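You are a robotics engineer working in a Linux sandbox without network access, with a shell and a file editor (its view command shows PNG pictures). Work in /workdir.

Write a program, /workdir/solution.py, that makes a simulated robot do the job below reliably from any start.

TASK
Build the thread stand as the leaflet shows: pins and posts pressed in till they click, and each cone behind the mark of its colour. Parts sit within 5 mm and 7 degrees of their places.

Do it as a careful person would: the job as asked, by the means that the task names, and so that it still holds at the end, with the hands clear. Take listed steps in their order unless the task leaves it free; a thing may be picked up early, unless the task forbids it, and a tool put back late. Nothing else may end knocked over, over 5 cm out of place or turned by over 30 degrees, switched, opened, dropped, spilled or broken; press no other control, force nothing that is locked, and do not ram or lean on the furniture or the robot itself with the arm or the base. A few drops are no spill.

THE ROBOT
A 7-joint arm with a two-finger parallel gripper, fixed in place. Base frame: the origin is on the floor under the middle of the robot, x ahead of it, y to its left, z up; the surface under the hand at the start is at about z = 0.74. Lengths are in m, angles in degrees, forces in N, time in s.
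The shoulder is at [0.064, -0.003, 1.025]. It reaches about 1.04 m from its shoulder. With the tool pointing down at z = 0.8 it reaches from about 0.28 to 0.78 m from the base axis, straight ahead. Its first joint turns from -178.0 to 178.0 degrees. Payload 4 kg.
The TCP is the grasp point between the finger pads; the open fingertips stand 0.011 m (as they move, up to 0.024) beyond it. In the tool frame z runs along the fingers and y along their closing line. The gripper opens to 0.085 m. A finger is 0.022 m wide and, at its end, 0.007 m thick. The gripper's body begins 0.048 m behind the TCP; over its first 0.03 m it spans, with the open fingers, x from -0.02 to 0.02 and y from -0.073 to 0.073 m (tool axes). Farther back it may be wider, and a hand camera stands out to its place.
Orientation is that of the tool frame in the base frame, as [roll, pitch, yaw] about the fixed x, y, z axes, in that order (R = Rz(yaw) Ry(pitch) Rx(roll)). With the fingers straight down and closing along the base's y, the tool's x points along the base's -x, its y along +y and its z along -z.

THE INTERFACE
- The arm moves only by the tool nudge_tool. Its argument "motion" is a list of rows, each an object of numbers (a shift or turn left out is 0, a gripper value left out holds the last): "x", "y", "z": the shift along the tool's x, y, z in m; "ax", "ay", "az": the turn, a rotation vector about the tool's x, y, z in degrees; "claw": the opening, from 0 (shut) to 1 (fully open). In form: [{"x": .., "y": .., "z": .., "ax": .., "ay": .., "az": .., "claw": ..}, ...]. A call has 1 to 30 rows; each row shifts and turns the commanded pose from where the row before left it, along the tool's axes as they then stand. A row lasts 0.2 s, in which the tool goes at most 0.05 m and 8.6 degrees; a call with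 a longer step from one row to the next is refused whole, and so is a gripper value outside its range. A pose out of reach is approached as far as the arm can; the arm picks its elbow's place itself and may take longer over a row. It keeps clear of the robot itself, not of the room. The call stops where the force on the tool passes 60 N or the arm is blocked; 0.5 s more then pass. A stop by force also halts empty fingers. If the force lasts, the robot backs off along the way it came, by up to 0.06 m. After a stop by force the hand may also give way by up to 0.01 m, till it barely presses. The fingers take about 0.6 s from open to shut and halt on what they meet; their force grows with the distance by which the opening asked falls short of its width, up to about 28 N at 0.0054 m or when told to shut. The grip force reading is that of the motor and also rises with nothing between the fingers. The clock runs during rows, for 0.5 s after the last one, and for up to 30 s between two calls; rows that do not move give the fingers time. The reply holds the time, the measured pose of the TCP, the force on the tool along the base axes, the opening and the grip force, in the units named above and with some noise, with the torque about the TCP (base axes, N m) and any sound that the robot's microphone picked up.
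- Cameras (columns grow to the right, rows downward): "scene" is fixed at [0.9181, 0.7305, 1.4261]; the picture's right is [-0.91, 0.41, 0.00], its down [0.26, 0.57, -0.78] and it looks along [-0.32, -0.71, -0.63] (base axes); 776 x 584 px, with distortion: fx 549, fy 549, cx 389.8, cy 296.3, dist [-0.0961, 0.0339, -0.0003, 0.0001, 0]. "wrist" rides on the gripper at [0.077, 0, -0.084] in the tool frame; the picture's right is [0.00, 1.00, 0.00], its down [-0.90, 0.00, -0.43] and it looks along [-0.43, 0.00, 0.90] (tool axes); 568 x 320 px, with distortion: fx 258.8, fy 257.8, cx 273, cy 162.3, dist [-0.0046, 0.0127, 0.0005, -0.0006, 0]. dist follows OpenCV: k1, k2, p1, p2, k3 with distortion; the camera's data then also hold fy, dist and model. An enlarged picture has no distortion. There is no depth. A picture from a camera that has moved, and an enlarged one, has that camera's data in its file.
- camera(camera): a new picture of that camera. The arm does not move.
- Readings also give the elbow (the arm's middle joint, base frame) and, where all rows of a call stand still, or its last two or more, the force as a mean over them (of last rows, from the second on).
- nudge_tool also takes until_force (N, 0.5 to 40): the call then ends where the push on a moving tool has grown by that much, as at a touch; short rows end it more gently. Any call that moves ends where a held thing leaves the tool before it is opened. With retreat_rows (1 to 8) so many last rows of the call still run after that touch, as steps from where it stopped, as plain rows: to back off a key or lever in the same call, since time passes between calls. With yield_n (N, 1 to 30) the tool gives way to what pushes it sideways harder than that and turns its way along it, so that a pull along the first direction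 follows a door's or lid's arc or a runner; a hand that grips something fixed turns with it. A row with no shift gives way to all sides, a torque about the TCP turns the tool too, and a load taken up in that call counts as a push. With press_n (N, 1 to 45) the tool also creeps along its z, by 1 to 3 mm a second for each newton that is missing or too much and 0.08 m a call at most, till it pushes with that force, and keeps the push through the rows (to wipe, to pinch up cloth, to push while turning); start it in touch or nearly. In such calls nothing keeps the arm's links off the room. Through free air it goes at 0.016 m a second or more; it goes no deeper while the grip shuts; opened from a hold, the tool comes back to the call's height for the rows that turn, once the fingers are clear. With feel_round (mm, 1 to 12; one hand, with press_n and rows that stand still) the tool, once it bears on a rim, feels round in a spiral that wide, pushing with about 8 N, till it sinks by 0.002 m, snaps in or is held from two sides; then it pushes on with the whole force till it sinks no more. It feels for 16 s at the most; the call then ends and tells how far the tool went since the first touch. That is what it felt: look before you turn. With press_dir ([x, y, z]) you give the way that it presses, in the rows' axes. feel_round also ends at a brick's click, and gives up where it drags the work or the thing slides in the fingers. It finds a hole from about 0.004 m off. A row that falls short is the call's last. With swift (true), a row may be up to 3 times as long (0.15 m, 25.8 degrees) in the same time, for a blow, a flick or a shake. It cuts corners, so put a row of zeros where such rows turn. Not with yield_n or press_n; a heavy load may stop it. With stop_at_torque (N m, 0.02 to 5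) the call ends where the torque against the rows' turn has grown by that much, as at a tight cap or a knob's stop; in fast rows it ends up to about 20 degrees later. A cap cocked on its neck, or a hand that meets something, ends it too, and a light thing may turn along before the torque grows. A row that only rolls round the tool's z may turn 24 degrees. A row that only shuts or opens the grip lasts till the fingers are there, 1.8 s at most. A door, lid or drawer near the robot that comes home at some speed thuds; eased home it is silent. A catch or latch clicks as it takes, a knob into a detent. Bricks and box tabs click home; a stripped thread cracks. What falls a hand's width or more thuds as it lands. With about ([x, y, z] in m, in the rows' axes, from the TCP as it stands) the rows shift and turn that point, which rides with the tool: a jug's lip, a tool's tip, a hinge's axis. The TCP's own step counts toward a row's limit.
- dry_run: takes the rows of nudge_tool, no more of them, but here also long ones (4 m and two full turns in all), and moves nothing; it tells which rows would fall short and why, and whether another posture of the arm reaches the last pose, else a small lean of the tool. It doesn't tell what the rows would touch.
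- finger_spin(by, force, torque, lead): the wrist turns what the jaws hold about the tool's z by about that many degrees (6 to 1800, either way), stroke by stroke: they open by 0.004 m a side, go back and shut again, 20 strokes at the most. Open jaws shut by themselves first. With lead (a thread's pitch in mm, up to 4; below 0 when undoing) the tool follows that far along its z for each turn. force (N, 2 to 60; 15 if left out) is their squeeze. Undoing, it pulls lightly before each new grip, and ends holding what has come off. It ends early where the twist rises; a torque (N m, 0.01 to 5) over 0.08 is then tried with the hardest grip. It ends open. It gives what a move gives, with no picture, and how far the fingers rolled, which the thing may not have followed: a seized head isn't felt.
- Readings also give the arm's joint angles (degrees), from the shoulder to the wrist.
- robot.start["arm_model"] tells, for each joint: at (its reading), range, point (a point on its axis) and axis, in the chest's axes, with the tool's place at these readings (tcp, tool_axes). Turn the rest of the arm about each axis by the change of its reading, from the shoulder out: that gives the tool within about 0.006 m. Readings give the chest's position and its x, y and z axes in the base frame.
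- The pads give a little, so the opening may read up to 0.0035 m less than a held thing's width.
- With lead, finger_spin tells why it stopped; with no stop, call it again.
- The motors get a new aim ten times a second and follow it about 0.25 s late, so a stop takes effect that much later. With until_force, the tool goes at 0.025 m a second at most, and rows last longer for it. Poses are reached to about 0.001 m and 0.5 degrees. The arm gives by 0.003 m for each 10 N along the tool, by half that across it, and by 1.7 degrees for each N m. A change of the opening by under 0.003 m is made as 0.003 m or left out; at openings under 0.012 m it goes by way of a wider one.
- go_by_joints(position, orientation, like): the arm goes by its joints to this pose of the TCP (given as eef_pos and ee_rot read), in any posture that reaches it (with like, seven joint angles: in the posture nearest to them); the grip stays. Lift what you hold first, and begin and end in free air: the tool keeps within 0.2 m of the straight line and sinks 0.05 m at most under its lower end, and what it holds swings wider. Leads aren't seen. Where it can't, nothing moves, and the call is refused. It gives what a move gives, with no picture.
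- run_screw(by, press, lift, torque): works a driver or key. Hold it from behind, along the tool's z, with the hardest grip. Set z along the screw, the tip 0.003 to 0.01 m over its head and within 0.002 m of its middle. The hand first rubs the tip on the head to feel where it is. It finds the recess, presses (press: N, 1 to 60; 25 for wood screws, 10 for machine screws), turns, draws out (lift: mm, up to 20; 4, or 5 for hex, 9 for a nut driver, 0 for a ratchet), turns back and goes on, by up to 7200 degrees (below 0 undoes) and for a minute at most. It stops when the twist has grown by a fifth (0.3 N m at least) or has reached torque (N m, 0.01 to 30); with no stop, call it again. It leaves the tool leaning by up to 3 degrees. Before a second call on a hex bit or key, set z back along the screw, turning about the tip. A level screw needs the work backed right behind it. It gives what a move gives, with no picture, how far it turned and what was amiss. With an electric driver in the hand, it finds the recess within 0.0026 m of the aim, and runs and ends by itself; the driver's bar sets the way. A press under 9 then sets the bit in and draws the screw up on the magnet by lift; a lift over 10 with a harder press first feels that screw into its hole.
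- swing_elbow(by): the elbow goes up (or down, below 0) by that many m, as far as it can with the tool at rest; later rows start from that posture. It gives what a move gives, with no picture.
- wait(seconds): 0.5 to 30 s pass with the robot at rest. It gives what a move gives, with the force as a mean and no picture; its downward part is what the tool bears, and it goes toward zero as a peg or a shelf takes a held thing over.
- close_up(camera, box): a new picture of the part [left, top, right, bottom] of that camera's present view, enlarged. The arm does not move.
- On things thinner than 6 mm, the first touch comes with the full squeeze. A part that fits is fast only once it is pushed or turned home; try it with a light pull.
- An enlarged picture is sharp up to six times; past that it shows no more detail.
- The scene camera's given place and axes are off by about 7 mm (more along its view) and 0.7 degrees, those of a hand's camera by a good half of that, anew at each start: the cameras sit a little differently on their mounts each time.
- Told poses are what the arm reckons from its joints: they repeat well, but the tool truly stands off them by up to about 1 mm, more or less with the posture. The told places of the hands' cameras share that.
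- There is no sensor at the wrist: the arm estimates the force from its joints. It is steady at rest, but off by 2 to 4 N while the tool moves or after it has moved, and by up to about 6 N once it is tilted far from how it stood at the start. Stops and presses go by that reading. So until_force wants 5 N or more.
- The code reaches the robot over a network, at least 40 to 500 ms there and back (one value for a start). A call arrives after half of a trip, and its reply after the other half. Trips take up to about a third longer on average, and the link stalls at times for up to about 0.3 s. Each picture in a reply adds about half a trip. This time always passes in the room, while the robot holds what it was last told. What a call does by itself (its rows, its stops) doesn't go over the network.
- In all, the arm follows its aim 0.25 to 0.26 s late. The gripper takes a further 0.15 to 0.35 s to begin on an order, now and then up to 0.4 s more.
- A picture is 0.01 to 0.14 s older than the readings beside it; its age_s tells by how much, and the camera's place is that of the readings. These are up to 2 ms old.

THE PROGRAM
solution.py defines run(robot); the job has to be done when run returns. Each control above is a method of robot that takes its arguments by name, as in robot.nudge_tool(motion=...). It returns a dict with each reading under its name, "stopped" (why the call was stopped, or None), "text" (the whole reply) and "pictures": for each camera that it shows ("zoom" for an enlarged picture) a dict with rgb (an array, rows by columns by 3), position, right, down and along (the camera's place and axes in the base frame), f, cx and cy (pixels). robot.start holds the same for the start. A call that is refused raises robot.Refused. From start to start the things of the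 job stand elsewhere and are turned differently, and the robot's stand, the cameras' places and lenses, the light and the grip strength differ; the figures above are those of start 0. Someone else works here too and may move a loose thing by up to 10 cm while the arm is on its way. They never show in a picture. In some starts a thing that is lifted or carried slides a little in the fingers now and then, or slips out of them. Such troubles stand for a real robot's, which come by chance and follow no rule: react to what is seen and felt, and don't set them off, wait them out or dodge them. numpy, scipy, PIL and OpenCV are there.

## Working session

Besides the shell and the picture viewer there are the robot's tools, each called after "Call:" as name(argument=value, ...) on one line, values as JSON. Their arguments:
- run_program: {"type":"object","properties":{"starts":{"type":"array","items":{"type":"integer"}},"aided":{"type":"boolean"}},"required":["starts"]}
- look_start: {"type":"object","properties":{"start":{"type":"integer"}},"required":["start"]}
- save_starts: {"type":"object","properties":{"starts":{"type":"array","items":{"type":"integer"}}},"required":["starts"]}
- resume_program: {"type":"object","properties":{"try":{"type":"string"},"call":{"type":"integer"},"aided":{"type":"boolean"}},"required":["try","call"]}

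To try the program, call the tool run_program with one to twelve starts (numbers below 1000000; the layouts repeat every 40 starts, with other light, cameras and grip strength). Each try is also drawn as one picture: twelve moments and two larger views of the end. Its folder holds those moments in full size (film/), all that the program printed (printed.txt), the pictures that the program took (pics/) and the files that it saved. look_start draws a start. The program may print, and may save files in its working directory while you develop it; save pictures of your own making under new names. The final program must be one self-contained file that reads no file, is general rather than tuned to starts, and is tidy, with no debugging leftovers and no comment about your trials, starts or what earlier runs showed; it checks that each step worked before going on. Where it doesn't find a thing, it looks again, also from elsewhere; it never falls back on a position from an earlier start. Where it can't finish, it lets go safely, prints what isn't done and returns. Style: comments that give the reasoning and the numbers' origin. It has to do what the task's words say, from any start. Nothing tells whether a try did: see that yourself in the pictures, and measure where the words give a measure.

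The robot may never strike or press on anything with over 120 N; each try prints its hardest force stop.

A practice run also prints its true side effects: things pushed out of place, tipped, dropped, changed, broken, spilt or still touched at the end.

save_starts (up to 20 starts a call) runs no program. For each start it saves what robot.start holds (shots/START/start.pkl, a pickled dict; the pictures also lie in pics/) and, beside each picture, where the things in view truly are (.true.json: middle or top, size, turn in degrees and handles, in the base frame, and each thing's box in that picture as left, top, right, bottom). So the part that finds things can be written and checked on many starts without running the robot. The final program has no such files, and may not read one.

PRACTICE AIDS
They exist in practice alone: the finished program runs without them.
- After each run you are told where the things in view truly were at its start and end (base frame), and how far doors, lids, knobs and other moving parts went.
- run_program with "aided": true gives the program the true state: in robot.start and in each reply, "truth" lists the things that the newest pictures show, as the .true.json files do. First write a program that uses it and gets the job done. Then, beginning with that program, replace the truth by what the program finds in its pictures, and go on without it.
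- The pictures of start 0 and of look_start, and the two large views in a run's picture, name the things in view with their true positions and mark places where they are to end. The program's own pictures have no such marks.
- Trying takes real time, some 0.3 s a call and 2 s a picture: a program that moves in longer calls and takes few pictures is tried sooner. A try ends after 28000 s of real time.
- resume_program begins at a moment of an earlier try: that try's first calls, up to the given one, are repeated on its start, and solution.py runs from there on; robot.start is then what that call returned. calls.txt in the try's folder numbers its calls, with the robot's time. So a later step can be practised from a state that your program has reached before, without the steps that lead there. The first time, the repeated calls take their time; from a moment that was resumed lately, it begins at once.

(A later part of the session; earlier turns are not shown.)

```bash
cd /workdir; sed -n 1,520p solution.py
```

```text
"""Builds the thread stand: pins, saucers, holders, cones, posts and the guide, in the leaflet's order.

Everything is found with the wrist camera, whose mount is first calibrated on the holes of the base.
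Parts are spotted by colour and then measured by fitting their outlines to enlarged pictures: before
each grasp, again in the hand together with their seat, and once more after they are let go.
Lengths are in m (tables of shapes in mm), angles in degrees, forces in N.
"""
import itertools

import cv2
import numpy as np
from scipy.ndimage import maximum_filter
from scipy.optimize import least_squares
from scipy.spatial.transform import Rotation

MM = 0.001
X, Y, UP = np.eye(3)

TABLE = 0.740                   # from the task
BOARD = TABLE + 0.008           # top of the two boards that the parts come on
DECK = TABLE + 0.022            # top of the base
ROD_FOOT = DECK - 0.014         # the base's holes are 14 mm deep


# ---------------------------------------------------------------- geometry

def turn(vector):
    return Rotation.from_rotvec(vector, degrees=True).as_matrix()


def turn_vector(matrix):
    return Rotation.from_matrix(matrix).as_rotvec(degrees=True)


def length(v):
    return np.linalg.norm(v, axis=-1)


def unit(v):
    return v / np.maximum(length(v), 1e-12)[..., None]


def bearing(v):
    return np.degrees(np.arctan2(v[1], v[0]))


def wrapped(angle):
    return (angle + 180) % 360 - 180


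def upright(axis):
    """The least turn that stands this axis up."""
    normal = np.cross(axis, UP)
    return turn(unit(normal) * np.degrees(np.arctan2(length(normal), axis[2])))


def yaw_of(axes):
    """The yaw of tool axes, as `hand` takes it."""
    return wrapped(bearing(axes[:, 1]) + 90)


def hand(yaw, tilt):
    """Tool axes with the camera towards `yaw` and the wrist leaning back from it by `tilt`."""
    return turn(yaw * UP) @ turn(-tilt * Y) @ np.diag([1.0, -1.0, -1.0])


# ---------------------------------------------------------------- the parts

HUE = 2                         # the sign of an edge at which the colour changes, as it doesn't at a shadow's


def circle(x, y, z, r, sign, count=32):
    """Edge points as rows of (place, tangent, sign). Sign: 1 bright inside, -1 dark inside, 0 either, or HUE."""
    a = np.arange(count) * 2 * np.pi / count
    c, s, one = np.cos(a), np.sin(a), np.ones(count)
    return np.c_[x + r * c, y + r * s, z * one, -s, c, 0 * one, sign * one]


def line(start, end, sign, count):
    """Edge points along a line whose inside is to its left."""
    start, end = np.array(start), np.array(end)
    places = np.linspace(start, end, 2 * count + 1)[1::2]
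    return np.c_[places, np.tile([*unit(end - start), sign], (count, 1))]


class Round:
    """A turned part: its profile as (height, radius), the rings that show as (height, radius, sign),
    the radii of those that show only on its underside, and the sign of its flanks."""

    def __init__(self, name, profile, rings, underside=(), flanks=0):
        self.name, self.flanks = name, flanks
        self.h, self.r = np.array(profile, float).T * MM
        self.height = self.h[-1]
        self.rings = np.vstack([circle(0, 0, h * MM, r * MM, sign) for h, r, sign in rings])
        self.underside = [circle(0, 0, 0, r * MM, 0) for r in underside]
        heights = np.linspace(0, self.height, int(self.height / 0.008) + 2)
        self.spine = np.c_[0 * heights, 0 * heights, heights]

    def distance(self, p):
        """Distance of points in the part's frame from its surface, below 0 inside."""
        out = length(p[..., :2]) - np.interp(p[..., 2], self.h, self.r)
        beyond = np.maximum(-p[..., 2], p[..., 2] - self.height)
        return np.where((out > 0) & (beyond > 0), np.hypot(out, beyond), np.maximum(out, beyond))

    def balls(self):
        """Balls that trace the surface, as rows of (place, radius)."""
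        rims = [circle(0, 0, h, np.interp(h, self.h, self.r) - 0.003, 0, 12)[:, :3] for h in self.spine[:, 2]]
        places = self.spine if self.r.max() < 0.006 else np.vstack(rims)
        places = np.c_[places[:, :2], np.clip(places[:, 2], 0.004, self.height - 0.004)]
        return np.c_[places, np.full(len(places), 0.004)]

    def edges(self, eye):
        """The rings and the flanks' silhouettes that show from `eye`."""
        rows = np.vstack([self.rings] + (self.underside if eye[2] < 0 else []))
        side_on = abs(unit(eye - self.height / 2 * UP)[2]) < 0.5
        if side_on:     # rings are then mere lines, and the holes in its ends don't show
            rim = length(rows[:, :2]) > 0.6 * np.interp(rows[:, 2], self.h, self.r)
            rows = rows[rim][::2 if self.r.max() > 0.006 else 4] * [1, 1, 1, 1, 1, 1, 0]
        rows = [rows]
        for h0, h1, r0, r1 in zip(self.h, self.h[1:], self.r, self.r[1:]):
            # A sight line grazes a conical flank at this angle from the eye's side.
            cosine = (r0 + (r1 - r0) * (eye[2] - h0) / (h1 - h0)) / max(length(eye[:2]), 1e-6)
            if h1 - h0 > 0.008 and abs(cosine) < 0.95:
                for side in (1, -1):
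                    out = turn((bearing(eye) + side * np.degrees(np.arccos(cosine))) * UP) @ X
                    ends = [r0 * out + h0 * UP, r1 * out + h1 * UP][::side]
                    seen = length(np.cross(ends[1] - ends[0], unit(eye - ends[0])))
                    rows.append(line(*ends, self.flanks, min(int(seen / 0.0015), 48 if side_on else 24)))
        rows = np.vstack(rows)
        rays = rows[:, None, :3] + unit(eye - rows[:, :3])[:, None] * np.geomspace(0.001, 0.2, 20)[:, None]
        return rows[self.distance(rays).min(1) > -0.0001]


class Bar:
    """A flat part that is long along its y: its size, the size of its top, and edge points on that top."""

    def __init__(self, name, size, top, sign, details):
        self.name, self.size, self.details = name, np.array(size) * MM, np.vstack(details)
        self.height = self.size[2]
        x, y = np.array(top) * MM / 2
        corners = np.array([[x, -y, 0], [x, y, 0], [-x, y, 0], [-x, -y, 0]]) + self.height * UP
        self.sides = np.vstack([line(a, b, sign, int(length(b - a) / 0.008))
                                for a, b in zip(corners, np.roll(corners, -1, 0))])
        self.spine = np.linspace([0, -y, self.height / 2], [0, y, self.height / 2], 30)

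    def distance(self, p):
        out = np.abs(p - self.height / 2 * UP) - self.size / 2
        return length(np.maximum(out, 0)) + np.minimum(out.max(-1), 0)

    def balls(self):
        half = self.height / 2
        return np.array([[*(p + s * (self.size[0] / 2 - half) * X), half] for p in self.spine for s in (1, -1)])

    def edges(self, eye):
        """A side whose wall shows is left out: there the wall's foot is the stronger edge."""
        facing = (np.cross(self.sides[:, 3:6], UP) * unit(eye - self.sides[:, :3])).sum(1)
        return np.vstack([self.sides[facing < 0.03], self.details])


class Easel:
    """The leaflet on its easel, as a wedge that rises towards the robot from its lower edge."""
    name, height, slope = 'leaflet', 0.27, np.radians(62)

    def distance(self, p):
        face = p[..., 0] * np.sin(self.slope) + p[..., 2] * np.cos(self.slope)
        crest = np.hypot(np.maximum(p[..., 0] + self.height / np.tan(self.slope), 0), p[..., 2] - self.height)
        return np.maximum(np.where(p[..., 2] > self.height, crest, face), np.abs(p[..., 1]) - 0.31)


# All measured in calibrated enlarged pictures. The base's marks are on its +x side; its holes are
# 4 mm off the middle, away from them.
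PIN_HOLES = (0.078, 0.0, -0.078)
POST_HOLES = (0.135, -0.135)
HOLE_ROW = -0.004
HOLES = {**{y: 4.5 for y in PIN_HOLES}, **{y: 5.5 for y in POST_HOLES}}       # radii
BASE = Bar('base', (90, 304, 22), (86, 300), 1,
           [circle(HOLE_ROW, y, 0.022, r * MM, -1, 16) for y, r in HOLES.items()]
           + [line([0.030, y + 0.016, 0.022], [0.030, y - 0.016, 0.022], -1, 6) for y in PIN_HOLES])
GUIDE = Bar('guide', (22, 292, 10), (22, 292), 0,
            [circle(0, y, 0.010, r * MM, 0, 16) for y in PIN_HOLES for r in (6, 2.8)]
            + [circle(0, y, 0.010, 3.6 * MM, 0, 16) for y in POST_HOLES])
PIN = Round('pin', [(0, 2.5), (3, 4), (122, 4), (125, 2.5)], [(125, 2.5, 0), (122, 4, 0), (3, 4, 0)])
POST = Round('post', [(0, 3.5), (3, 5), (215, 5), (215.01, 3), (230, 3), (233, 1.5)],
             [(215, 5, -1), (215, 3, 1), (230, 3, 0), (233, 1.5, 1), (3, 5, 0)])
SAUCER = Round('saucer', [(0, 27), (9, 27), (9.01, 25.5), (11, 25.5)], [(11, 25.5, 1), (11, 4.6, 0), (9, 27, 0)],
               underside=(27, 4.6))
HOLDER = Round('holder', [(0, 17.5), (14, 17.5), (40, 13.5)], [(40, 13.5, 1), (40, 4.6, 0), (0, 17.5, 0)],
               underside=(4.6,))
CONES = {colour: Round(colour + ' cone', [(0, 23), (8, 23), (8.01, 26), (97, 19.5), (100, 13.5), (110, 12.5)],
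                       [(110, 12.5, 0), (110, 9.5, -1), (97, 19.5, 0), (8.01, 26, 0)], underside=(23,), flanks=HUE)
         for colour in ('red', 'yellow', 'blue')}
SOCKET = Round('socket', [(0, 12), (22, 12)], [(22, 12, 0), (0, 12, 0)])
RODS = (PIN, POST)
WIDTHS = {PIN: 0.008, POST: 0.010, SAUCER: 0.054, HOLDER: 0.035, GUIDE: 0.022,       # between the pads
          **{cone: 0.045 for cone in CONES.values()}}


class Thing:
    """A shape at a place: the middle of its foot and its axes. Below `floor` it is hidden in something."""

    def __init__(self, shape, foot, axes=np.eye(3), floor=0.0):
        self.shape, self.foot, self.axes, self.floor = shape, np.array(foot, float), axes, floor

    def point(self, local):
        return self.foot + np.asarray(local) @ self.axes.T

    def local(self, points):
        return (points - self.foot) @ self.axes

    def distance(self, points):
        return self.shape.distance(self.local(points))

    def balls(self):
        balls = self.shape.balls()
        return np.c_[self.point(balls[:, :3]), balls[:, 3]]

    @property
    def top(self):
        return self.point(self.shape.height * UP)

    @property
    def middle(self):
        return self.point(self.shape.height / 2 * UP)

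    @property
    def lowest(self):
        balls = self.balls()
        return (balls[:, 2] - balls[:, 3]).min()

    @property
    def lean(self):
        return np.degrees(np.arccos(np.clip(self.axes[2, 2], -1, 1)))

    @property
    def lying(self):
        return 45 < self.lean < 135

    @property
    def flipped(self):
        return Thing(self.shape, self.top, self.axes @ turn(180 * X))

    def edges(self, eye):
        rows = self.shape.edges(self.local(eye))
        rows = rows[self.point(rows[:, :3])[:, 2] > self.floor]
        return self.point(rows[:, :3]), rows[:, 3:6] @ self.axes.T, rows[:, 6]

    def moved(self, twist):
        """Shifted by twist[:3] and turned about its foot by twist[3:] (radians)."""
        return Thing(self.shape, self.foot + twist[:3], turn(np.degrees(twist[3:])) @ self.axes, self.floor)

    def shift(self, direction, sigma):
        """A freedom for `fit`: a shift that is likely to be about `sigma` long."""
        return np.r_[direction * sigma, 0, 0, 0]

    def swing(self, axis, sigma, pivot=None):
        """A freedom for `fit`: a turn about `pivot` that is likely to be about `sigma` wide."""
        spin = axis * np.radians(sigma)
        return np.r_[np.cross(spin, 0 * UP if pivot is None else self.foot - pivot), spin]


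def centred(shape, middle, axes):
    return Thing(shape, middle - shape.height / 2 * axes[:, 2], axes)


# ---------------------------------------------------------------- pictures

BLACK = 12                      # added to pixel values before their log, so that grain in the dark is no contrast


class Picture:
    """A picture with its camera; `mount` corrects the camera's told place and axes, `white` its colours."""

    def __init__(self, data, mount=np.zeros(6), white=np.ones(3)):
        self.rgb = (data['rgb'] / white).astype(np.float32)
        self.log = np.log(self.rgb + BLACK)         # contrasts in it are the same in light and in shade
        self.burnt = data['rgb'].min(2) > 235       # too bright to show a colour
        self.focal = np.array([data['f'], data.get('fy', data['f'])])
        self.centre = np.array([data['cx'], data['cy']])
        self.dist = data.get('dist', np.zeros(5))
        u, _, v = np.linalg.svd(np.array([data['right'], data['down'], data['along']]).T)
        self.told = np.array(data['position']), u @ v
        self.remount(mount)
        self.blockers = np.zeros((0, 4))            # balls (place, radius) that hide what is behind them

    def remount(self, mount):
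        place, axes = self.told
        self.eye, self.axes = place + axes @ mount[:3], axes @ turn(np.degrees(mount[3:]))

    def pixel(self, points):
        d = (points - self.eye) @ self.axes
        q = d[..., :2] / np.maximum(d[..., 2:], 0.001)
        if np.any(self.dist):
            k1, k2, p1, p2, k3 = self.dist
            x, y = q[..., 0], q[..., 1]
            r = x * x + y * y
            gain = 1 + r * (k1 + r * (k2 + r * k3))
            q = np.stack([x * gain + 2 * p1 * x * y + p2 * (r + 2 * x * x),
                          y * gain + p1 * (r + 2 * y * y) + 2 * p2 * x * y], -1)
        return q * self.focal + self.centre

    def shows(self, points, margin=3):
        uv = self.pixel(points)
        return np.all((uv > margin) & (uv < np.array(self.rgb.shape[1::-1]) - 1 - margin), -1)

    def scale(self, points):
        """Pixels per metre at these points."""
        return self.focal[0] / np.maximum((points - self.eye) @ self.axes[:, 2], 0.001)

    def hide_behind(self, things):
        self.blockers = np.vstack([self.blockers] + [t.balls() + [0, 0, 0, 0.002] for t in things])
        return self

    def hidden(self, points):
        centres, radii = self.blockers[:, :3] - self.eye, self.blockers[:, 3]
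        along = unit(points - self.eye) @ centres.T
        in_line = length(centres) ** 2 - along ** 2 < radii ** 2
        return (in_line & (along > radii) & (along < length(points - self.eye)[:, None] - radii)).any(1)

    def outline(self, thing):
        """The thing's edge points in this picture: places, pixels, outward normals and signs."""
        places, tangents, signs = thing.edges(self.eye)
        keep = self.shows(places) & ~self.hidden(places)
        places, uv = places[keep], self.pixel(places[keep])
        along = unit(self.pixel(places + 1e-5 * tangents[keep]) - uv)
        return places, uv, along[:, ::-1] * [-1, 1], signs[keep]


def sample(image, uv):
    uv = uv.astype(np.float32)
    return cv2.remap(image, uv[..., 0], uv[..., 1], cv2.INTER_LINEAR, borderMode=cv2.BORDER_REPLICATE)


def contrast(image, uv, normals, signs, blur):
    """How strong an edge with these normals and signs is at these pixels."""
    image = cv2.GaussianBlur(image, (0, 0), blur)
    step = sample(image, uv - blur * normals) - sample(image, uv + blur * normals)
    light = step.mean(-1)
    either, hue = length(step) / np.sqrt(3), length(step - light[..., None])
    return np.select([signs == 0, signs == HUE], [either, hue], signs * light)


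# ---------------------------------------------------------------- fitting outlines

def displacement(thing, places, twists):
    """How far each of the twists (rows) moves each of the places, to first order."""
    return twists[:, None, :3] + np.cross(twists[:, None, 3:], places - thing.foot)


def sweep(thing, pictures, freedoms):
    """Tries a grid over three sigmas of the freedoms; gives the amounts at the four peaks of edge under the outline."""
    outlines = [(picture, *picture.outline(thing)) for picture in pictures]
    outlines = [o for o in outlines if len(o[1])]
    if not outlines:
        return []
    travel = 6 * np.max([length(p.pixel(places + displacement(thing, places, freedoms)) - uv).max(1)
                         for p, places, uv, _, _ in outlines], 0)
    pitch = max(1.5, (np.prod(travel + 1) / 6000) ** (1 / len(freedoms)))       # pixels between tries
    counts = [int(t / pitch) // 2 * 2 + 3 for t in travel]
    grid = np.array(list(itertools.product(*[np.linspace(-3, 3, count) for count in counts])))
    total = np.zeros(len(grid))
    for picture, places, _, normals, signs in outlines:
        uv = picture.pixel(places + displacement(thing, places, grid @ freedoms))
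        total += np.tanh(contrast(picture.log, uv, normals, signs, max(1.0, pitch / 2)) / 0.15).sum(1)
    total *= 1 - 0.005 * (grid ** 2).sum(1)
    peaks = np.flatnonzero(total == maximum_filter(total.reshape(counts), 3).ravel())
    return list(grid[peaks[np.argsort(-total[peaks])[:4]]])


def nearest_edges(picture, uv, normals, signs, reach):
    """For each outline point, how far along its normal the best edge is (pixels) and how sure it is."""
    offsets = np.arange(-2 * np.ceil(reach) - 2, 2 * np.ceil(reach) + 2.1) / 2
    tries = uv + offsets[:, None, None] * normals
    steepness = contrast(picture.rgb, tries, normals, signs, 1.0)       # the log would shift a blurred edge
    strength = contrast(picture.log, tries[1:-1], normals, signs, 1.0)
    before, middle, after = steepness[:-2], steepness[1:-1], steepness[2:]
    peaks = (middle >= before) & (middle > after) & (strength > 0.03)   # 3 % is above the grain
    sure = np.tanh(strength / 0.15) * peaks
    best = np.argmax(sure * np.exp(-(offsets[1:-1, None] / reach) ** 2), 0), np.arange(len(uv))
    fine = 0.25 * (before - after)[best] / np.minimum((before - 2 * middle + after)[best], -1e-6)
    return offsets[1:-1][best[0]] + np.clip(fine, -0.25, 0.25), sure[best]


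def refine(thing, pictures, freedoms, amounts):
    """Draws the outline onto the edges near it; gives the amounts and the share of the outline that found an edge."""
    for reach in (6, 4, 3, 2, 2, 2):
        moved = thing.moved(amounts @ freedoms)
        slopes, misses, sure, slack = [], [], [], []
        for picture in pictures:
            places, uv, normals, signs = picture.outline(moved)
            if len(uv):
                nudged = picture.pixel(places + 0.01 * displacement(moved, places, freedoms))
                slopes.append(((nudged - uv) * normals).sum(-1).T / 0.01)
                miss, certainty = nearest_edges(picture, uv, normals, signs, reach)
                misses.append(miss)
                sure.append(certainty)
                slack.append(0.6 + 0.00012 * picture.scale(places))     # grain, and 0.12 mm for the shapes
        if not slopes:
            return amounts, 0.0
        slopes, misses, sure, slack = map(np.concatenate, (slopes, misses, sure, slack))
        step = np.zeros(len(freedoms))
        for width in (reach / 2, 1, 0.5, 0.5):
            # Points count for a third, since neighbours err alike; far ones are another thing's edges.
            weights = sure / slack ** 2 / 3 / (1 + ((misses - slopes @ step) / (width * slack)) ** 2)
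            weighted = slopes.T * weights
            step = np.linalg.solve(weighted @ slopes + np.eye(len(step)), weighted @ misses - amounts)
        amounts = amounts + step
    return amounts, np.mean((sure > 0) & (np.abs(misses - slopes @ step) < slack))


def fit(thing, pictures, freedoms, swept=2):
    """Moves the thing by its freedoms till its outline lies on edges; the first `swept` are searched widely.

    Rings and shadows make false peaks, so several starts are refined. Gives the moved thing and its share.
    """
    freedoms = np.array(freedoms)
    starts = [np.zeros(swept)] + sweep(thing, pictures, freedoms[:swept])
    results = [refine(thing, pictures, freedoms, np.r_[start, np.zeros(len(freedoms) - swept)]) for start in starts]
    amounts, share = max(results, key=lambda result: result[1] - 0.004 * result[0] @ result[0])
    return thing.moved(amounts @ freedoms), share


# ---------------------------------------------------------------- spotting things by colour

CELL = 0.0015                   # of the plan views: about a pixel of a survey picture


def ramp(value, none, full):
    return np.clip((value - none) / (full - none), 0, 1)


def paint(picture, name):
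    """How much each pixel looks like that paint, from 0 to 1.

    The ramps lie between the paints' log ratios of red and of blue to green (with the base taken as
    white), and their log brightness against the picture's median, which is the table's. That counts as
    165 of 255 at most, since in an overexposed picture white gets no brighter.
    """
    red, blue = picture.log[..., 0] - picture.log[..., 1], picture.log[..., 2] - picture.log[..., 1]
    light = picture.log.mean(2) - min(np.median(picture.log.mean(2)), np.log(165 + BLACK))
    tests = {'white': [ramp(light, 0.15, 0.35), ramp(blue, -0.16, -0.08), ramp(np.abs(red), 0.2, 0.12)],
             'red': [ramp(red, 0.5, 0.7)],
             'yellow': [ramp(blue, -0.42, -0.58), ramp(red, 0.45, 0.35), ramp(light, -0.8, -0.5)],
             'blue': [ramp(blue, 0.2, 0.35)],
             'green': [ramp(red, -0.1, -0.18), ramp(blue, -0.1, -0.18)],
             # The guide's gloss trades colour for brightness.
             'teal': [ramp(light / 2 - red, 0.16, 0.24), ramp(red, -0.02, -0.06), ramp(np.abs(blue), 0.18, 0.1)],
             'wood': [ramp(blue, -0.08, -0.14), ramp(blue, -0.7, -0.6), ramp(red, 0.0, 0.04), ramp(red, 0.55, 0.45)]}
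    if name == 'copper':            # the sockets: only a little redder than the wood around them
        wood = cv2.erode(paint(picture, 'wood'), np.ones((3, 3)))
        around = cv2.GaussianBlur(red * wood, (0, 0), 12) / (cv2.GaussianBlur(wood, (0, 0), 12) + 1e-3)
        return wood * np.clip((red - around) / 0.15, -1, 1)
    if name == 'teal':              # where it is burnt out, it counts for too little to pass by itself
        return np.maximum(np.min(tests[name], 0), 0.35 * picture.burnt).astype(np.float32)
    if name == 'thin':              # bare rods and holes: unlike both sides 9 pixels (10 mm) off, which are alike
        log, scores = cv2.GaussianBlur(picture.log, (0, 0), 0.8), []
        for step in ((0, 9), (6, 6), (9, 0), (6, -6)):
            one, other = np.roll(log, step, (0, 1)), np.roll(log, np.negative(step), (0, 1))
            scores.append(np.minimum(length(log - one), length(log - other)) - length(one - other))
        return ramp(np.max(scores, 0), 0.02, 0.35).astype(np.float32)
    return np.min(tests[name], 0).astype(np.float32)


def white_of(picture):
    """The colour of white in a picture of the base: that of its palest pixels."""
    pixels = picture.rgb.reshape(-1, 3)
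    white = np.median(pixels[pixels.min(1) >= np.percentile(pixels.min(1), 95)], 0)
    return white / white.mean()


def grid(half):
    steps = np.arange(-round(half / CELL), round(half / CELL) + 1) * CELL
    return np.stack(np.meshgrid(steps, steps, [0.0], indexing='ij'), -1)[:, :, 0]


def band(inner, outer, towards=None):
    """A ring between two radii (mm), or its quarter towards a bearing."""
    places = grid(outer * MM) / MM
    ring = (length(places) >= inner) & (length(places) <= outer)
    return ring if towards is None else ring & (unit(places) @ turn(towards * UP) @ X > 0.7)


def strip(width, span, axes, rim=0):
    """A rectangle along the axes' y, or, with `rim`, a frame that wide and 4 mm outside it."""
    beyond = (np.abs(grid((span / 2 + width / 2 + rim + 4) * MM) @ axes)[..., :2] / MM - [width / 2, span / 2]).max(-1)
    return (beyond > 4) & (beyond <= 4 + rim) if rim else beyond <= 0


def spots(picture, image, z, patterns, least):
    """Places at height z where the image is higher in a pattern's first mask than in all its others.

    Gives (place, index of the pattern), the clearest first.
    """
    middle = picture.eye + picture.axes[:, 2] * (z - picture.eye[2]) / picture.axes[2, 2]
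    places = middle + grid(0.39)
    plan = sample(image, picture.pixel(places)) * picture.shows(places, 0).astype(np.float32)
    scores = []
    for masks in patterns:
        means = [cv2.filter2D(plan, -1, (m / m.sum()).astype(np.float32), borderType=cv2.BORDER_CONSTANT)
                 for m in masks]
        scores.append(means[0] - np.max(means[1:], 0))
    which, score = np.argmax(scores, 0), np.max(scores, 0) * picture.shows(places, 8)
    found = []
    while score.max() > least and len(found) < 8:
        best = np.unravel_index(score.argmax(), score.shape)
        found.append((places[best], which[best]))
        score[length(places - places[best]) < max(0.025, 0.4 * CELL * len(patterns[0][0]))] = 0
    return found


def on_level(thing, sigma):
    """The freedoms of a thing that stands on a level top."""
    turning = [thing.swing(UP, 1.5, thing.middle)] if isinstance(thing.shape, Bar) or thing.lying else []
    return [thing.shift(X, sigma), thing.shift(Y, sigma)] + turning


# For each round part: its paint, the height (mm) that is looked at, the band of radii that shows the
# paint there, the bands that don't, and the least difference between them.
LOOKS = {**{cone: (colour, 99, [(15, 18.5), (0, 9)], 0.48) for colour, cone in CONES.items()},
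         SAUCER: ('green', 11, [(7, 23), (30, 35)], 0.55),
         HOLDER: ('white', 40, [(6, 11), (0, 2.5), (22, 27)], 0.62),
```

```bash
cd /workdir; sed -n 520,980p solution.py
```

```text
         HOLDER: ('white', 40, [(6, 11), (0, 2.5), (22, 27)], 0.62),
         SOCKET: ('copper', 14, [(0, 12)] + [(17, 24, a) for a in range(0, 360, 45)], 0.15)}


def covered(picture, things):
    """The pixels that these things fill, with a margin of 4 pixels."""
    mask = np.zeros(picture.rgb.shape[:2], np.uint8)
    for thing in things:
        uv = picture.pixel(thing.balls()[:, :3])
        hull = cv2.convexHull(np.clip(uv, -5000, 5000).astype(np.int32))
        cv2.fillConvexPoly(mask, hull, 1)
        cv2.polylines(mask, [hull], True, 1, 8)
    return mask > 0


def find_standing(picture, shape, others):
    """The round things of this shape that stand in the picture, apart from the known `others`."""
    colour, height, bands, least = LOOKS[shape]
    image = paint(picture, colour) * ~covered(picture, others)
    found = spots(picture, image, BOARD + height * MM, [[band(*b) for b in bands]], least)
    return [Thing(shape, place - height * MM * UP) for place, _ in found]


# How each part shows from above when it has fallen: a paint, the width and length (mm) of the patch that
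# has it, and the angles between its axis and the vertical that go with that look.
FALLEN = {PIN: [('thin', 6, 120, [90])],
          POST: [('thin', 7, 220, [90])],
          SAUCER: [('green', 36, 36, [0]), ('thin', 6, 6, [180])],
          HOLDER: [('white', 26, 32, [90, 0, 180]), ('thin', 6, 6, [0, 180])],
          GUIDE: [('teal', 18, 280, [0])],
          **{cone: [(colour, 40, 84, [90, 0])] for colour, cone in CONES.items()}}


def changes(picture, before):
    """How much each pixel has changed since an earlier picture from the same place, from 0 to 1."""
    now, then = (cv2.GaussianBlur(p.log, (0, 0), 0.8) for p in (picture, before))
    now = now - np.median(now - then, (0, 1))
    near = np.ones((5, 5))          # the arm comes back to about two pixels
    excess = np.maximum(now - cv2.dilate(then, near), cv2.erode(then, near) - now).max(2)
    return cv2.dilate(ramp(excess, 0.04, 0.12), np.ones((5, 5)))


def find_fallen(picture, before, shape, others):
    """New patches that may be a fallen part of this shape; for each, the ways in which it may lie there."""
    new = changes(picture, before) * ~covered(picture, others)
    for colour, width, span, leans in FALLEN[shape]:
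        headings = [turn(a * UP) for a in range(-90, 90, 1 + 300 // span)]     # 3 mm apart at the ends
        patterns = [[strip(width, span, axes), strip(width, span, axes, rim=5)] for axes in headings]
        ways = range(0, 360, 45 if shape is HOLDER else 180)
        z = BOARD + min(WIDTHS[shape], shape.height) / 2 - 0.004
        for place, which in spots(picture, paint(picture, colour) * new, z, patterns, 0.25)[:3]:
            yield [centred(shape, place, headings[which] @ turn(way * UP) @ turn(lean * X))
                   for lean in leans for way in (ways if lean == 90 else [0])]


def in_sight(part, pictures):
    """Less than 1 for a part that is mostly hidden, since a few edges fit almost anywhere."""
    return min(np.mean([np.mean(~picture.hidden(part.edges(picture.eye)[0])) for picture in pictures]) / 0.6, 1)


def measure_fallen(guess, pictures):
    """The pose near a rough guess that fits the pictures, and its share.

    The first picture, from above, gives the place and the heading; the others then give height and slope.
    """
    sight = unit(guess.middle - pictures[0].eye)
    across = unit(np.cross(sight, guess.axes[:, 2 if guess.lying else 1]))
    along = np.cross(sight, across)
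    half = length(guess.balls()[:, :3] - guess.middle).max()
    spin = np.degrees(0.004 / half)
    part, _ = fit(guess, pictures[:1], [guess.shift(across, 0.0045), guess.swing(sight, spin, guess.middle),
                                        guess.shift(along, 0.004)], swept=2 if half > 0.1 else 3)
    along = part.axes[:, 2] if part.lying else along
    part, _ = fit(part, pictures[:1], [part.shift(along, 0.1 * half), part.shift(across, 0.001)], swept=1)
    for wide in (1, 0, 0.3):        # heights and slopes are searched, then the place, then the first again
        slopes = [part.swing(axis, max(8 * wide, 1), part.middle) for axis in (across, along)]
        shifts = [part.shift(across, 0.0015), part.shift(along, 0.002)]
        part, share = fit(part, pictures, [part.shift(sight, max(0.012 * wide, 0.003)),
                                           *(slopes + shifts if wide else shifts + slopes),
                                           part.swing(sight, spin, part.middle)], swept=3)
    sunk = len(pictures) > 1 and part.lowest < TABLE - 0.005        # then it is some other thing's shadow
    return part, 0 if sunk else share * in_sight(part, pictures)


def beside(rod, picture):
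    """The pixels along both sides of a lying rod, 12 mm from its axis."""
    across = unit(np.cross(rod.axes[:, 2], UP))
    return picture.pixel(rod.point(rod.shape.spine) + np.outer((0.012, -0.012), across)[:, None])


def laid_down(rod, picture, things):
    """The rod as it comes to rest on what is under it: the table, a board, or the things."""
    spine, along = rod.point(rod.shape.spine), unit(rod.axes[:, 2] * [1, 1, 0])
    ground = np.where(sample(paint(picture, 'wood'), beside(rod, picture)).mean(0) > 0.4, BOARD, TABLE)
    for z in np.arange(BOARD, DECK + 0.001, 0.001):
        ground[np.min([t.distance(spine * [1, 1, 0] + (z - 0.0001) * UP) for t in things], 0) < 0] = z
    # Of the slopes at which it clears all that, it takes the one that has its middle lowest.
    slopes = np.linspace(-0.4, 0.4, 161)
    heights = (ground + WIDTHS[rod.shape] / 2 - np.outer(slopes, (spine - rod.middle) @ along)).max(1)
    best = np.argmin(heights + 0.001 * np.abs(slopes))
    axis, across = unit(along + slopes[best] * UP), np.cross(UP, along)
    return centred(rod.shape, np.r_[rod.middle[:2], heights[best]], np.c_[across, np.cross(axis, across), axis])


def measure_lying_rod(rod, picture, things):
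    """As `measure_fallen`, from above alone: from the side, a rod's shadow is too easily taken for it."""
    span = rod.shape.height
    for wide in (1, 0.4):
        rod = laid_down(rod, picture, things)
        across, along = rod.axes[:, 0], rod.axes[:, 2]
        rod, _ = fit(rod, [picture], [rod.shift(across, 0.0045 * wide), rod.swing(UP, 0.5 * wide / span, rod.middle)])
        rod, share = fit(rod, [picture], [rod.shift(along, 0.15 * wide * span), rod.shift(across, 0.0005),
                                          rod.swing(UP, 0.2, rod.middle)], swept=1)
    step = np.subtract(*sample(picture.log, beside(rod, picture)))
    border = np.median(length(step - step.mean(1, keepdims=True))) > 0.2        # between two paints, so no rod
    return laid_down(rod, picture, things), 0 if border else share * in_sight(rod, [picture])


def turned_to_tip(post, picture):
    """The lying post, slid onto the black shank in the picture and with its top where a tip stands out of that."""
    places = np.stack(np.meshgrid(np.arange(-6, 7), 0, np.arange(-45, 278), indexing='ij'), -1)[:, 0] * MM
    light = sample(picture.log, picture.pixel(post.point(places))).mean(2)      # across it by along it, in mm
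    start = 15 + np.argmin(np.convolve(light[3:-3, 15:-15].mean(0), np.ones(215), 'valid'))
    before, after = light[:, start - 14:start - 3], light[:, start + 218:start + 229]
    if after.std(0).mean() > before.std(0).mean():
        return Thing(POST, post.point(places[6, start]), post.axes)
    return Thing(POST, post.point(places[6, start + 215]), post.flipped.axes)


def end_on(rod, eye):
    """Whether the rod is seen from within 25 degrees of its axis."""
    return abs(unit(rod.foot - eye) @ rod.axes[:, 2]) > 0.9


def measure_in_hand(part, picture, pads, across):
    """A held part as the picture shows it, and its share; `across` is the closing line of the pads at `pads`.

    It may have slid out of the fingers a little, or a knock may have turned it between them. Dark parts
    show poorly in the hand, so either must fit clearly better than that it has stayed.
    """
    ahead = np.cross(across, UP)

    def near(guess):
        return fit(guess, [picture], [guess.shift(way, 0.0007) for way in (UP, ahead, across)] + [
            guess.swing(across, 0.5, pads), guess.swing(ahead, 0.1, pads),
            guess.swing(UP, 0.5 if part.shape is GUIDE else 0.01)], swept=3)

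    best, low = near(part), part.moved(part.shift(UP, -0.01))
    if part.shape in RODS and not end_on(part, picture.eye):     # its flanks then look the same after either
        return best
    for guess, wide in ((low, [low.shift(UP, 0.006), low.shift(ahead, 0.002), low.shift(across, 0.0006)]),
                        (part, [part.shift(UP, 0.007), part.swing(across, 5, pads), part.shift(across, 0.0006)])):
        rough, _ = fit(guess, [picture], wide + [guess.shift(ahead, 0.001), guess.swing(across, 1, pads)], swept=3)
        other = near(rough)
        best = other if other[1] > best[1] + 0.07 else best
    return best


def measure_on_deck(rod, picture):
    """A held rod that touches the deck, moved to where a picture from the side shows its foot."""
    tip, shank = rod.shape.r[:2] / MM
    stub = Thing(Round('stub', [(0, tip), (3, shank), (12, shank)], [(0, tip, 0)] * 2), [*rod.foot[:2], DECK])
    seen, share = fit(stub, [picture], on_level(stub, 0.0035))
    return Thing(rod.shape, (seen if share > 0.6 else stub).foot, rod.axes)


def find_bar(picture, shape, colour, z):
    """The base or the guide with its foot at height z, its +x side away from the robot; None if not seen."""
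    width, span, _ = shape.size / MM
    headings = [turn(a * UP) for a in range(-90, 90, 3)]
    patterns = [[strip(width - 4, span, axes), strip(width, span, axes, rim=8)] for axes in headings]
    for place, which in spots(picture, paint(picture, colour), z + shape.height, patterns, 0.4)[:1]:
        thing = Thing(shape, place - shape.height * UP, headings[which])
        thing, share = fit(thing, [picture], on_level(thing, 0.004), swept=3)
        if share > 0.4 and picture.shows(thing.point(shape.spine)).all():
            return thing
    return None


def find_leaflet(picture, base):
    """The leaflet's lower edge: the sharpest step from dark to pale on the way from the base to the robot."""
    xs = np.arange(base.foot[0] - 0.07, 0.3, -0.002)
    places = np.stack(np.meshgrid(xs, np.linspace(-0.05, 0.05, 21), [TABLE], indexing='ij'), -1)[:, :, 0]
    light = np.median(sample(picture.log, picture.pixel(places)).mean(2), 1)
    steps = [light[i:i + 8].mean() - light[max(i - 25, 0):i].max() for i in range(1, len(xs) - 8)]
    return Thing(Easel(), [xs[1 + np.argmax(steps)] + 0.004, 0, TABLE])


def read_marks(picture, base):
    """Which pin hole has which colour in front of it; empty if three marks aren't on the base's +x side."""
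    places = base.point([[[0.036, y + along, BASE.height] for along in np.linspace(-0.01, 0.01, 9)] for y in PIN_HOLES])
    red, green, blue = sample(picture.log, picture.pixel(places)).mean(1).T
    tints = {'red': red - green, 'yellow': green - blue, 'blue': blue - red}    # 0.5 or more; white has 0.1 at most
    marks = {PIN_HOLES[tint.argmax()]: colour for colour, tint in tints.items() if tint.max() > 0.2}
    return marks if len(marks) == len(CONES) else {}


def is_black(picture, place):
    """Whether the place is a third as bright as most of the picture, or less."""
    return sample(picture.log, picture.pixel(place)[None, None]).mean() < np.median(picture.log) - 1


def find_hole(picture, base, y):
    """The middle of the mouth of one of the base's holes; None if it isn't seen."""
    radius = HOLES[y]
    mouth = Thing(Round('hole', [(0, radius), (0.01, radius)], [(0.01, radius, -1)]),
                  base.point([HOLE_ROW, y, BASE.height]))
    sight = mouth.foot - picture.eye
    # Blur and glare change the hole's apparent size, so it may slide along the line of sight in the fit.
    seen, share = fit(mouth, [picture], on_level(mouth, 0.001) + [mouth.shift(sight, 0.1)])
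    ray = seen.foot - picture.eye
    return picture.eye + ray * sight[2] / ray[2] if share > 0.65 else None


def find_mount(pictures, base):
    """How the camera truly sits on the hand: so that all the pictures agree on where the base's holes are."""
    sightings = []
    for picture in pictures:
        seen, _ = fit(base, [picture], on_level(base, 0.004) + [base.shift(UP, 0.005)], swept=4)
        mouths = {y: find_hole(picture, seen, y) for y in HOLES}
        sightings += [(picture, y, picture.pixel(mouth)) for y, mouth in mouths.items() if mouth is not None]
    if len(sightings) < 3 * len(pictures):
        return None

    def misses(unknowns):
        mount, (x, y, spin) = unknowns[:6], unknowns[6:]
        moved = base.moved(np.array([x, y, 0, 0, 0, spin]))
        for picture in pictures:
            picture.remount(mount)
        pixels = [p.pixel(moved.point([HOLE_ROW, y, BASE.height])) - uv for p, y, uv in sightings]
        # The task gives the mount to about 4 mm, more along the view, and 0.4 degrees; holes show to 0.2 pixels.
        return np.r_[np.ravel(pixels) / 0.2, mount[:3] / [0.004, 0.004, 0.007], mount[3:] / np.radians(0.4)]

    result = least_squares(misses, np.zeros(9), x_scale=MM, loss='soft_l1', f_scale=2)
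    return result.x[:6] if np.median(np.abs(result.fun)) < 2 else None


# ---------------------------------------------------------------- the arm

class Trouble(Exception):
    """A step did not go as planned."""


class Stuck(Trouble):
    """The arm did not get where it was sent."""


class Missing(Trouble):
    """No part of the kind is to be had."""


OPEN = 0.085


def fingertip(width):
    """How far the fingertips stand beyond the TCP: they swing on 57 mm links, from 24 mm shut to 11 mm open."""
    return 0.0245 - 0.0571 + np.sqrt(0.0571 ** 2 - (width / 2 - 0.005) ** 2)


def hand_balls(width):
    """The hand as balls (place in the tool frame, radius), from the task's figures and pictures of it."""
    tip, y, balls = fingertip(width), width / 2, []

    def add(start, end, radius, count):
        balls.extend([*p, radius] for p in np.linspace(start, end, count))

    for side in (1, -1):
        for x in (0.007, -0.007):
            add([x, side * (y + 0.004), tip - 0.004], [x, side * (y + 0.004), tip - 0.036], 0.004, 6)    # pad
            add([x, side * (y + 0.023), tip - 0.046],
                [x, side * (0.046 + 0.23 * width), -0.07 - 0.2 * width], 0.008, 6)                      # outer link
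            add([1.7 * x, side * (y + 0.008), tip - 0.046], [1.7 * x, side * 0.013, -0.075], 0.008, 6)   # inner link
        add([0, side * (y + 0.007), tip - 0.012], [0, side * (y + 0.012), tip - 0.04], 0.007, 4)        # finger
    add([0, -0.022, -0.068], [0, 0.022, -0.068], 0.02, 3)           # palm
    add([0, 0, -0.098], [0, 0, -0.135], 0.04, 3)                    # body
    add([0, 0, -0.16], [0, 0, -0.28], 0.046, 5)                     # wrist
    add([0, 0, -0.31], [0, 0, -0.31], 0.07, 1)
    add([0.085, 0, -0.099], [0.085, 0, -0.099], 0.023, 1)           # camera and its bracket
    add([0.05, 0, -0.105], [0.065, 0, -0.105], 0.011, 2)
    add([0.055, -0.03, -0.155], [0.055, 0.03, -0.155], 0.02, 4)
    add([-0.048, 0, -0.088], [-0.048, 0, -0.102], 0.02, 2)          # plug
    return np.array(balls)


def between(start, end, shares):
    """Poses on the straight way between two poses (place, axes)."""
    spin = turn_vector(start[1].T @ end[1])
    return [(start[0] + (end[0] - start[0]) * s, start[1] @ turn(spin * s)) for s in shares]


def steps_for(start, end, step, degrees):
    return int(max(length(end[0] - start[0]) / step, length(turn_vector(start[1].T @ end[1])) / degrees)) + 1


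class Arm:
    """Moves to poses in the base frame and takes pictures."""

    def __init__(self, robot):
        self.robot = robot
        self.holding = self.clicked = False
        self.mount, self.white = np.zeros(6), np.ones(3)
        self.read(robot.start)
        self.aim = self.place, self.axes
        self.lens = self.picture()
        self.lens_on_tool = self.axes.T @ (self.lens.eye - self.place), self.axes.T @ self.lens.axes
        model = robot.start['arm_model']
        root, shoulder, elbow, wrist = np.array(model['point'])[[0, 1, 3, 5]]
        self.shoulder = np.array(robot.start['chest position']) + root + (shoulder - root) * UP
        self.upper_arm, self.forearm = length(elbow - shoulder), length(wrist - elbow)
        self.arm_length = self.upper_arm + self.forearm
        self.hand_length = length(wrist - model['tcp'])

    def call(self, control, **arguments):
        try:
            return getattr(self.robot, control)(**arguments)
        except self.robot.Refused as refusal:
            raise Trouble(f'{control} was refused: {refusal}') from None

    def read(self, reply):
        self.place = np.array(reply['eef_pos'])
        self.axes = Rotation.from_euler('xyz', reply['ee_rot'], degrees=True).as_matrix()
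        self.force, self.width, self.joints = np.array(reply['contact_force']), reply['width'], reply['joint angles']
        self.clicked |= any(word in row for row in reply['text'].splitlines() if row.startswith('heard')
                            for word in ('snap', 'click'))

    def spare_reach(self, place, axes):
        return self.arm_length - length(place - self.hand_length * axes[:, 2] - self.shoulder)

    def within_reach(self, place, axes, spare):
        """The place, drawn in towards the robot till the arm has this much reach to spare."""
        place = np.array(place, float)
        while self.spare_reach(place, axes) < spare:
            place[:2] *= 0.995
        return place, axes

    def forearm_balls(self, place, axes):
        """The forearm as balls, from the wrist on, with the elbow straight up."""
        wrist = place - self.hand_length * axes[:, 2]
        span, back = length(self.shoulder - wrist), unit(self.shoulder - wrist)
        cosine = np.clip((span ** 2 + self.forearm ** 2 - self.upper_arm ** 2) / (2 * span * self.forearm), -1, 1)
        towards = cosine * back + np.sqrt(1 - cosine ** 2) * unit(UP - back[2] * back)
        return np.c_[wrist + np.outer([0.08, 0.14, 0.2], towards), np.full(3, 0.05)]

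    def joints_allow(self, place, axes):
        """The wrist bends by 117 degrees and rolls by 175 at most; some of both is kept in hand."""
        near, _, far = self.forearm_balls(place, axes)[:, :3]
        return (unit(near - far) @ axes[:, 2] > np.cos(np.radians(105))
                and abs(wrapped(yaw_of(axes) - bearing(place))) < 140)

    def move(self, place, axes=None, step=0.04, width=None, touch=None, loaded=False):
        """Goes straight to the pose. With `touch` (N) it stops at a touch and tells whether there was one."""
        goal = np.array(place, float), self.aim[1] if axes is None else axes
        count = int(1.5 * steps_for(self.aim, goal, step, 7) + 0.5)     # easing makes the middle rows 1.5 times longer
        shares = np.linspace(0, 1, count + 1)
        poses = between(self.aim, goal, shares if touch else shares ** 2 * (3 - 2 * shares))
        rows = []
        for (p0, a0), (p1, a1) in zip(poses, poses[1:]):
            values = map(float, [*(a0.T @ (p1 - p0)), *turn_vector(a0.T @ a1)])
            rows.append(dict(zip(('x', 'y', 'z', 'ax', 'ay', 'az'), values)))
            if width is not None:
                rows[-1]['claw'] = min(width / OPEN, 1.0)
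        for first in range(0, count, 30):
            reply = self.call('nudge_tool', motion=rows[first:first + 30], **({'until_force': touch} if touch else {}))
            self.read(reply)
            if reply['stopped']:
                break
        stopped = reply['stopped']
        if stopped:
            self.aim = self.place, self.axes
        elif loaded:
            self.aim = goal
        else:
            # Rows are relative, so the aim is reckoned; in free air the readings take out its drift.
            self.aim = between(goal, (self.place, self.axes), [0.4])[0]
        if self.holding and (self.width < self.holding - 0.006 or 'left the tool' in (stopped or '')):
            self.holding = False
            raise Trouble('it slipped out of the fingers')
        if not (touch or loaded) and (stopped or length(self.place - goal[0]) > 0.008):
            self.aim = self.place, self.axes
            raise Stuck('the arm did not get there: ' + (stopped or 'it fell short'))
        return bool(stopped)

    def settle(self, place, axes):
        """Goes to the pose and takes up the half millimetre by which the arm stops short."""
        self.move(place, axes, step=0.015)
        for _ in range(3):
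            if length((place - self.place)[:2]) < 0.0003 and length(turn_vector(axes.T @ self.axes)) < 0.2:
                break
            self.aim = self.place, self.axes
            self.move(place, axes, loaded=True)

    def grip(self, width):
        self.holding = False
        for _ in range(3):      # a stop by force halts the fingers too
            reply = self.call('nudge_tool', motion=[{'claw': min(width / OPEN, 1.0)}])
            self.read(reply)
            if not reply['stopped']:
                return
            self.aim = self.place, self.axes
        raise Trouble('the fingers are blocked')

    def unfold(self):
        """From any starting posture to one with the elbow up and every joint mid-range, high over the table."""
        z = 1.25 if self.holding else 1.15
        self.move([*self.place[:2], max(self.place[2], z)], width=None if self.holding else OPEN, loaded=True)
        angles = Rotation.from_matrix(hand(0, 25)).as_euler('xyz', degrees=True)
        self.read(self.call('go_by_joints', position=[0.58, 0, z], orientation=list(angles),
                            like=[0, 15, 0, 80, 0, 60, 0]))
        self.aim = self.place, self.axes

    def raise_elbow(self):
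        self.read(self.call('swing_elbow', by=0.2))

    def picture(self, box=None):
        if box is None:
            data = self.call('camera', camera='wrist')['pictures']['wrist']
        else:
            data = self.call('close_up', camera='wrist', box=[int(round(v)) for v in box])['pictures']['zoom']
        picture, balls = Picture(data, self.mount, self.white), hand_balls(self.width)
        picture.blockers = np.c_[self.place + balls[:, :3] @ self.axes.T, balls[:, 3]]
        return picture

    def close_up(self, points, margin):
        """An enlarged picture that shows these points and `margin` around them."""
        self.lens.told = self.place + self.axes @ self.lens_on_tool[0], self.axes @ self.lens_on_tool[1]
        self.lens.remount(self.mount)
        points = np.atleast_2d(points)
        uv, pad = self.lens.pixel(points), margin * self.lens.scale(points)[:, None]
        size = np.array(self.lens.rgb.shape[1::-1])
        low, high = np.clip((uv - pad).min(0), 0, size), np.clip((uv + pad).max(0), 0, size)
        half = size / 2 * np.clip(((high - low) / size).max(), 1 / 6, 1)        # sharp up to six times
        middle = np.clip((low + high) / 2, half, size - half)
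        return self.picture([*(middle - half), *(middle + half)])


# ---------------------------------------------------------------- the job

# How each part is held: the height over its foot and the depth behind the fingertips at which its axis
# crosses the pads, and the hand's tilts, best first. Saucers and holders need 30 degrees, so that their
# pin passes between the gripper's body and the camera; holders are taken by their straight lower end.
GRIPS = {PIN: (0.100, 0.024, (15, 28, 40)),
         POST: (0.202, 0.024, (20, 32, 8)),
         SAUCER: (0.010, 0.010, (30, 40)),
         HOLDER: (0.022, 0.014, (30, 42)),
         GUIDE: (0.004, 0.008, (15, 25)),
         **{cone: (0.068, 0.014, (25, 12, 38)) for cone in CONES.values()}}
# Fallen parts are taken near their middles. Held at 45 degrees, they can be stood up in one quarter turn.
FALLEN_GRIPS = {PIN: (0.068, 0.085, 0.05, 0.1, 0.114),
                POST: (0.115, 0.1, 0.08, 0.15, 0.18),
                SAUCER: (0.005,),
                HOLDER: (0.017,),
                **{cone: (0.068, 0.055, 0.08, 0.044, 0.034) for cone in CONES.values()}}
OTHER_TILTS = (-45, -37, -53, 45, 55, 15, 0, -90, 90, -70, 70, -110, 110, -135, 135)
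MOST_LEAN = 56                  # beyond this the gripper's body meets the table
LEAST_BITE = 0.003              # of a part's flank between the pads; with less it squirts out
REGRASP = 0.1                   # the cost of a grasp for each time that the part has to be put down again
# The height of each part's foot on the stand, and the height at which it first meets its hole or rod.
PIN_TOP, POST_TOP = ROD_FOOT + PIN.height, ROD_FOOT + POST.height
SEATS = {PIN: (ROD_FOOT, DECK), POST: (ROD_FOOT, DECK), SAUCER: (DECK, PIN_TOP),
         HOLDER: (DECK + SAUCER.height, PIN_TOP), GUIDE: (ROD_FOOT + 0.215, POST_TOP),
         **{cone: (DECK + SAUCER.height, PIN_TOP) for cone in CONES.values()}}
```

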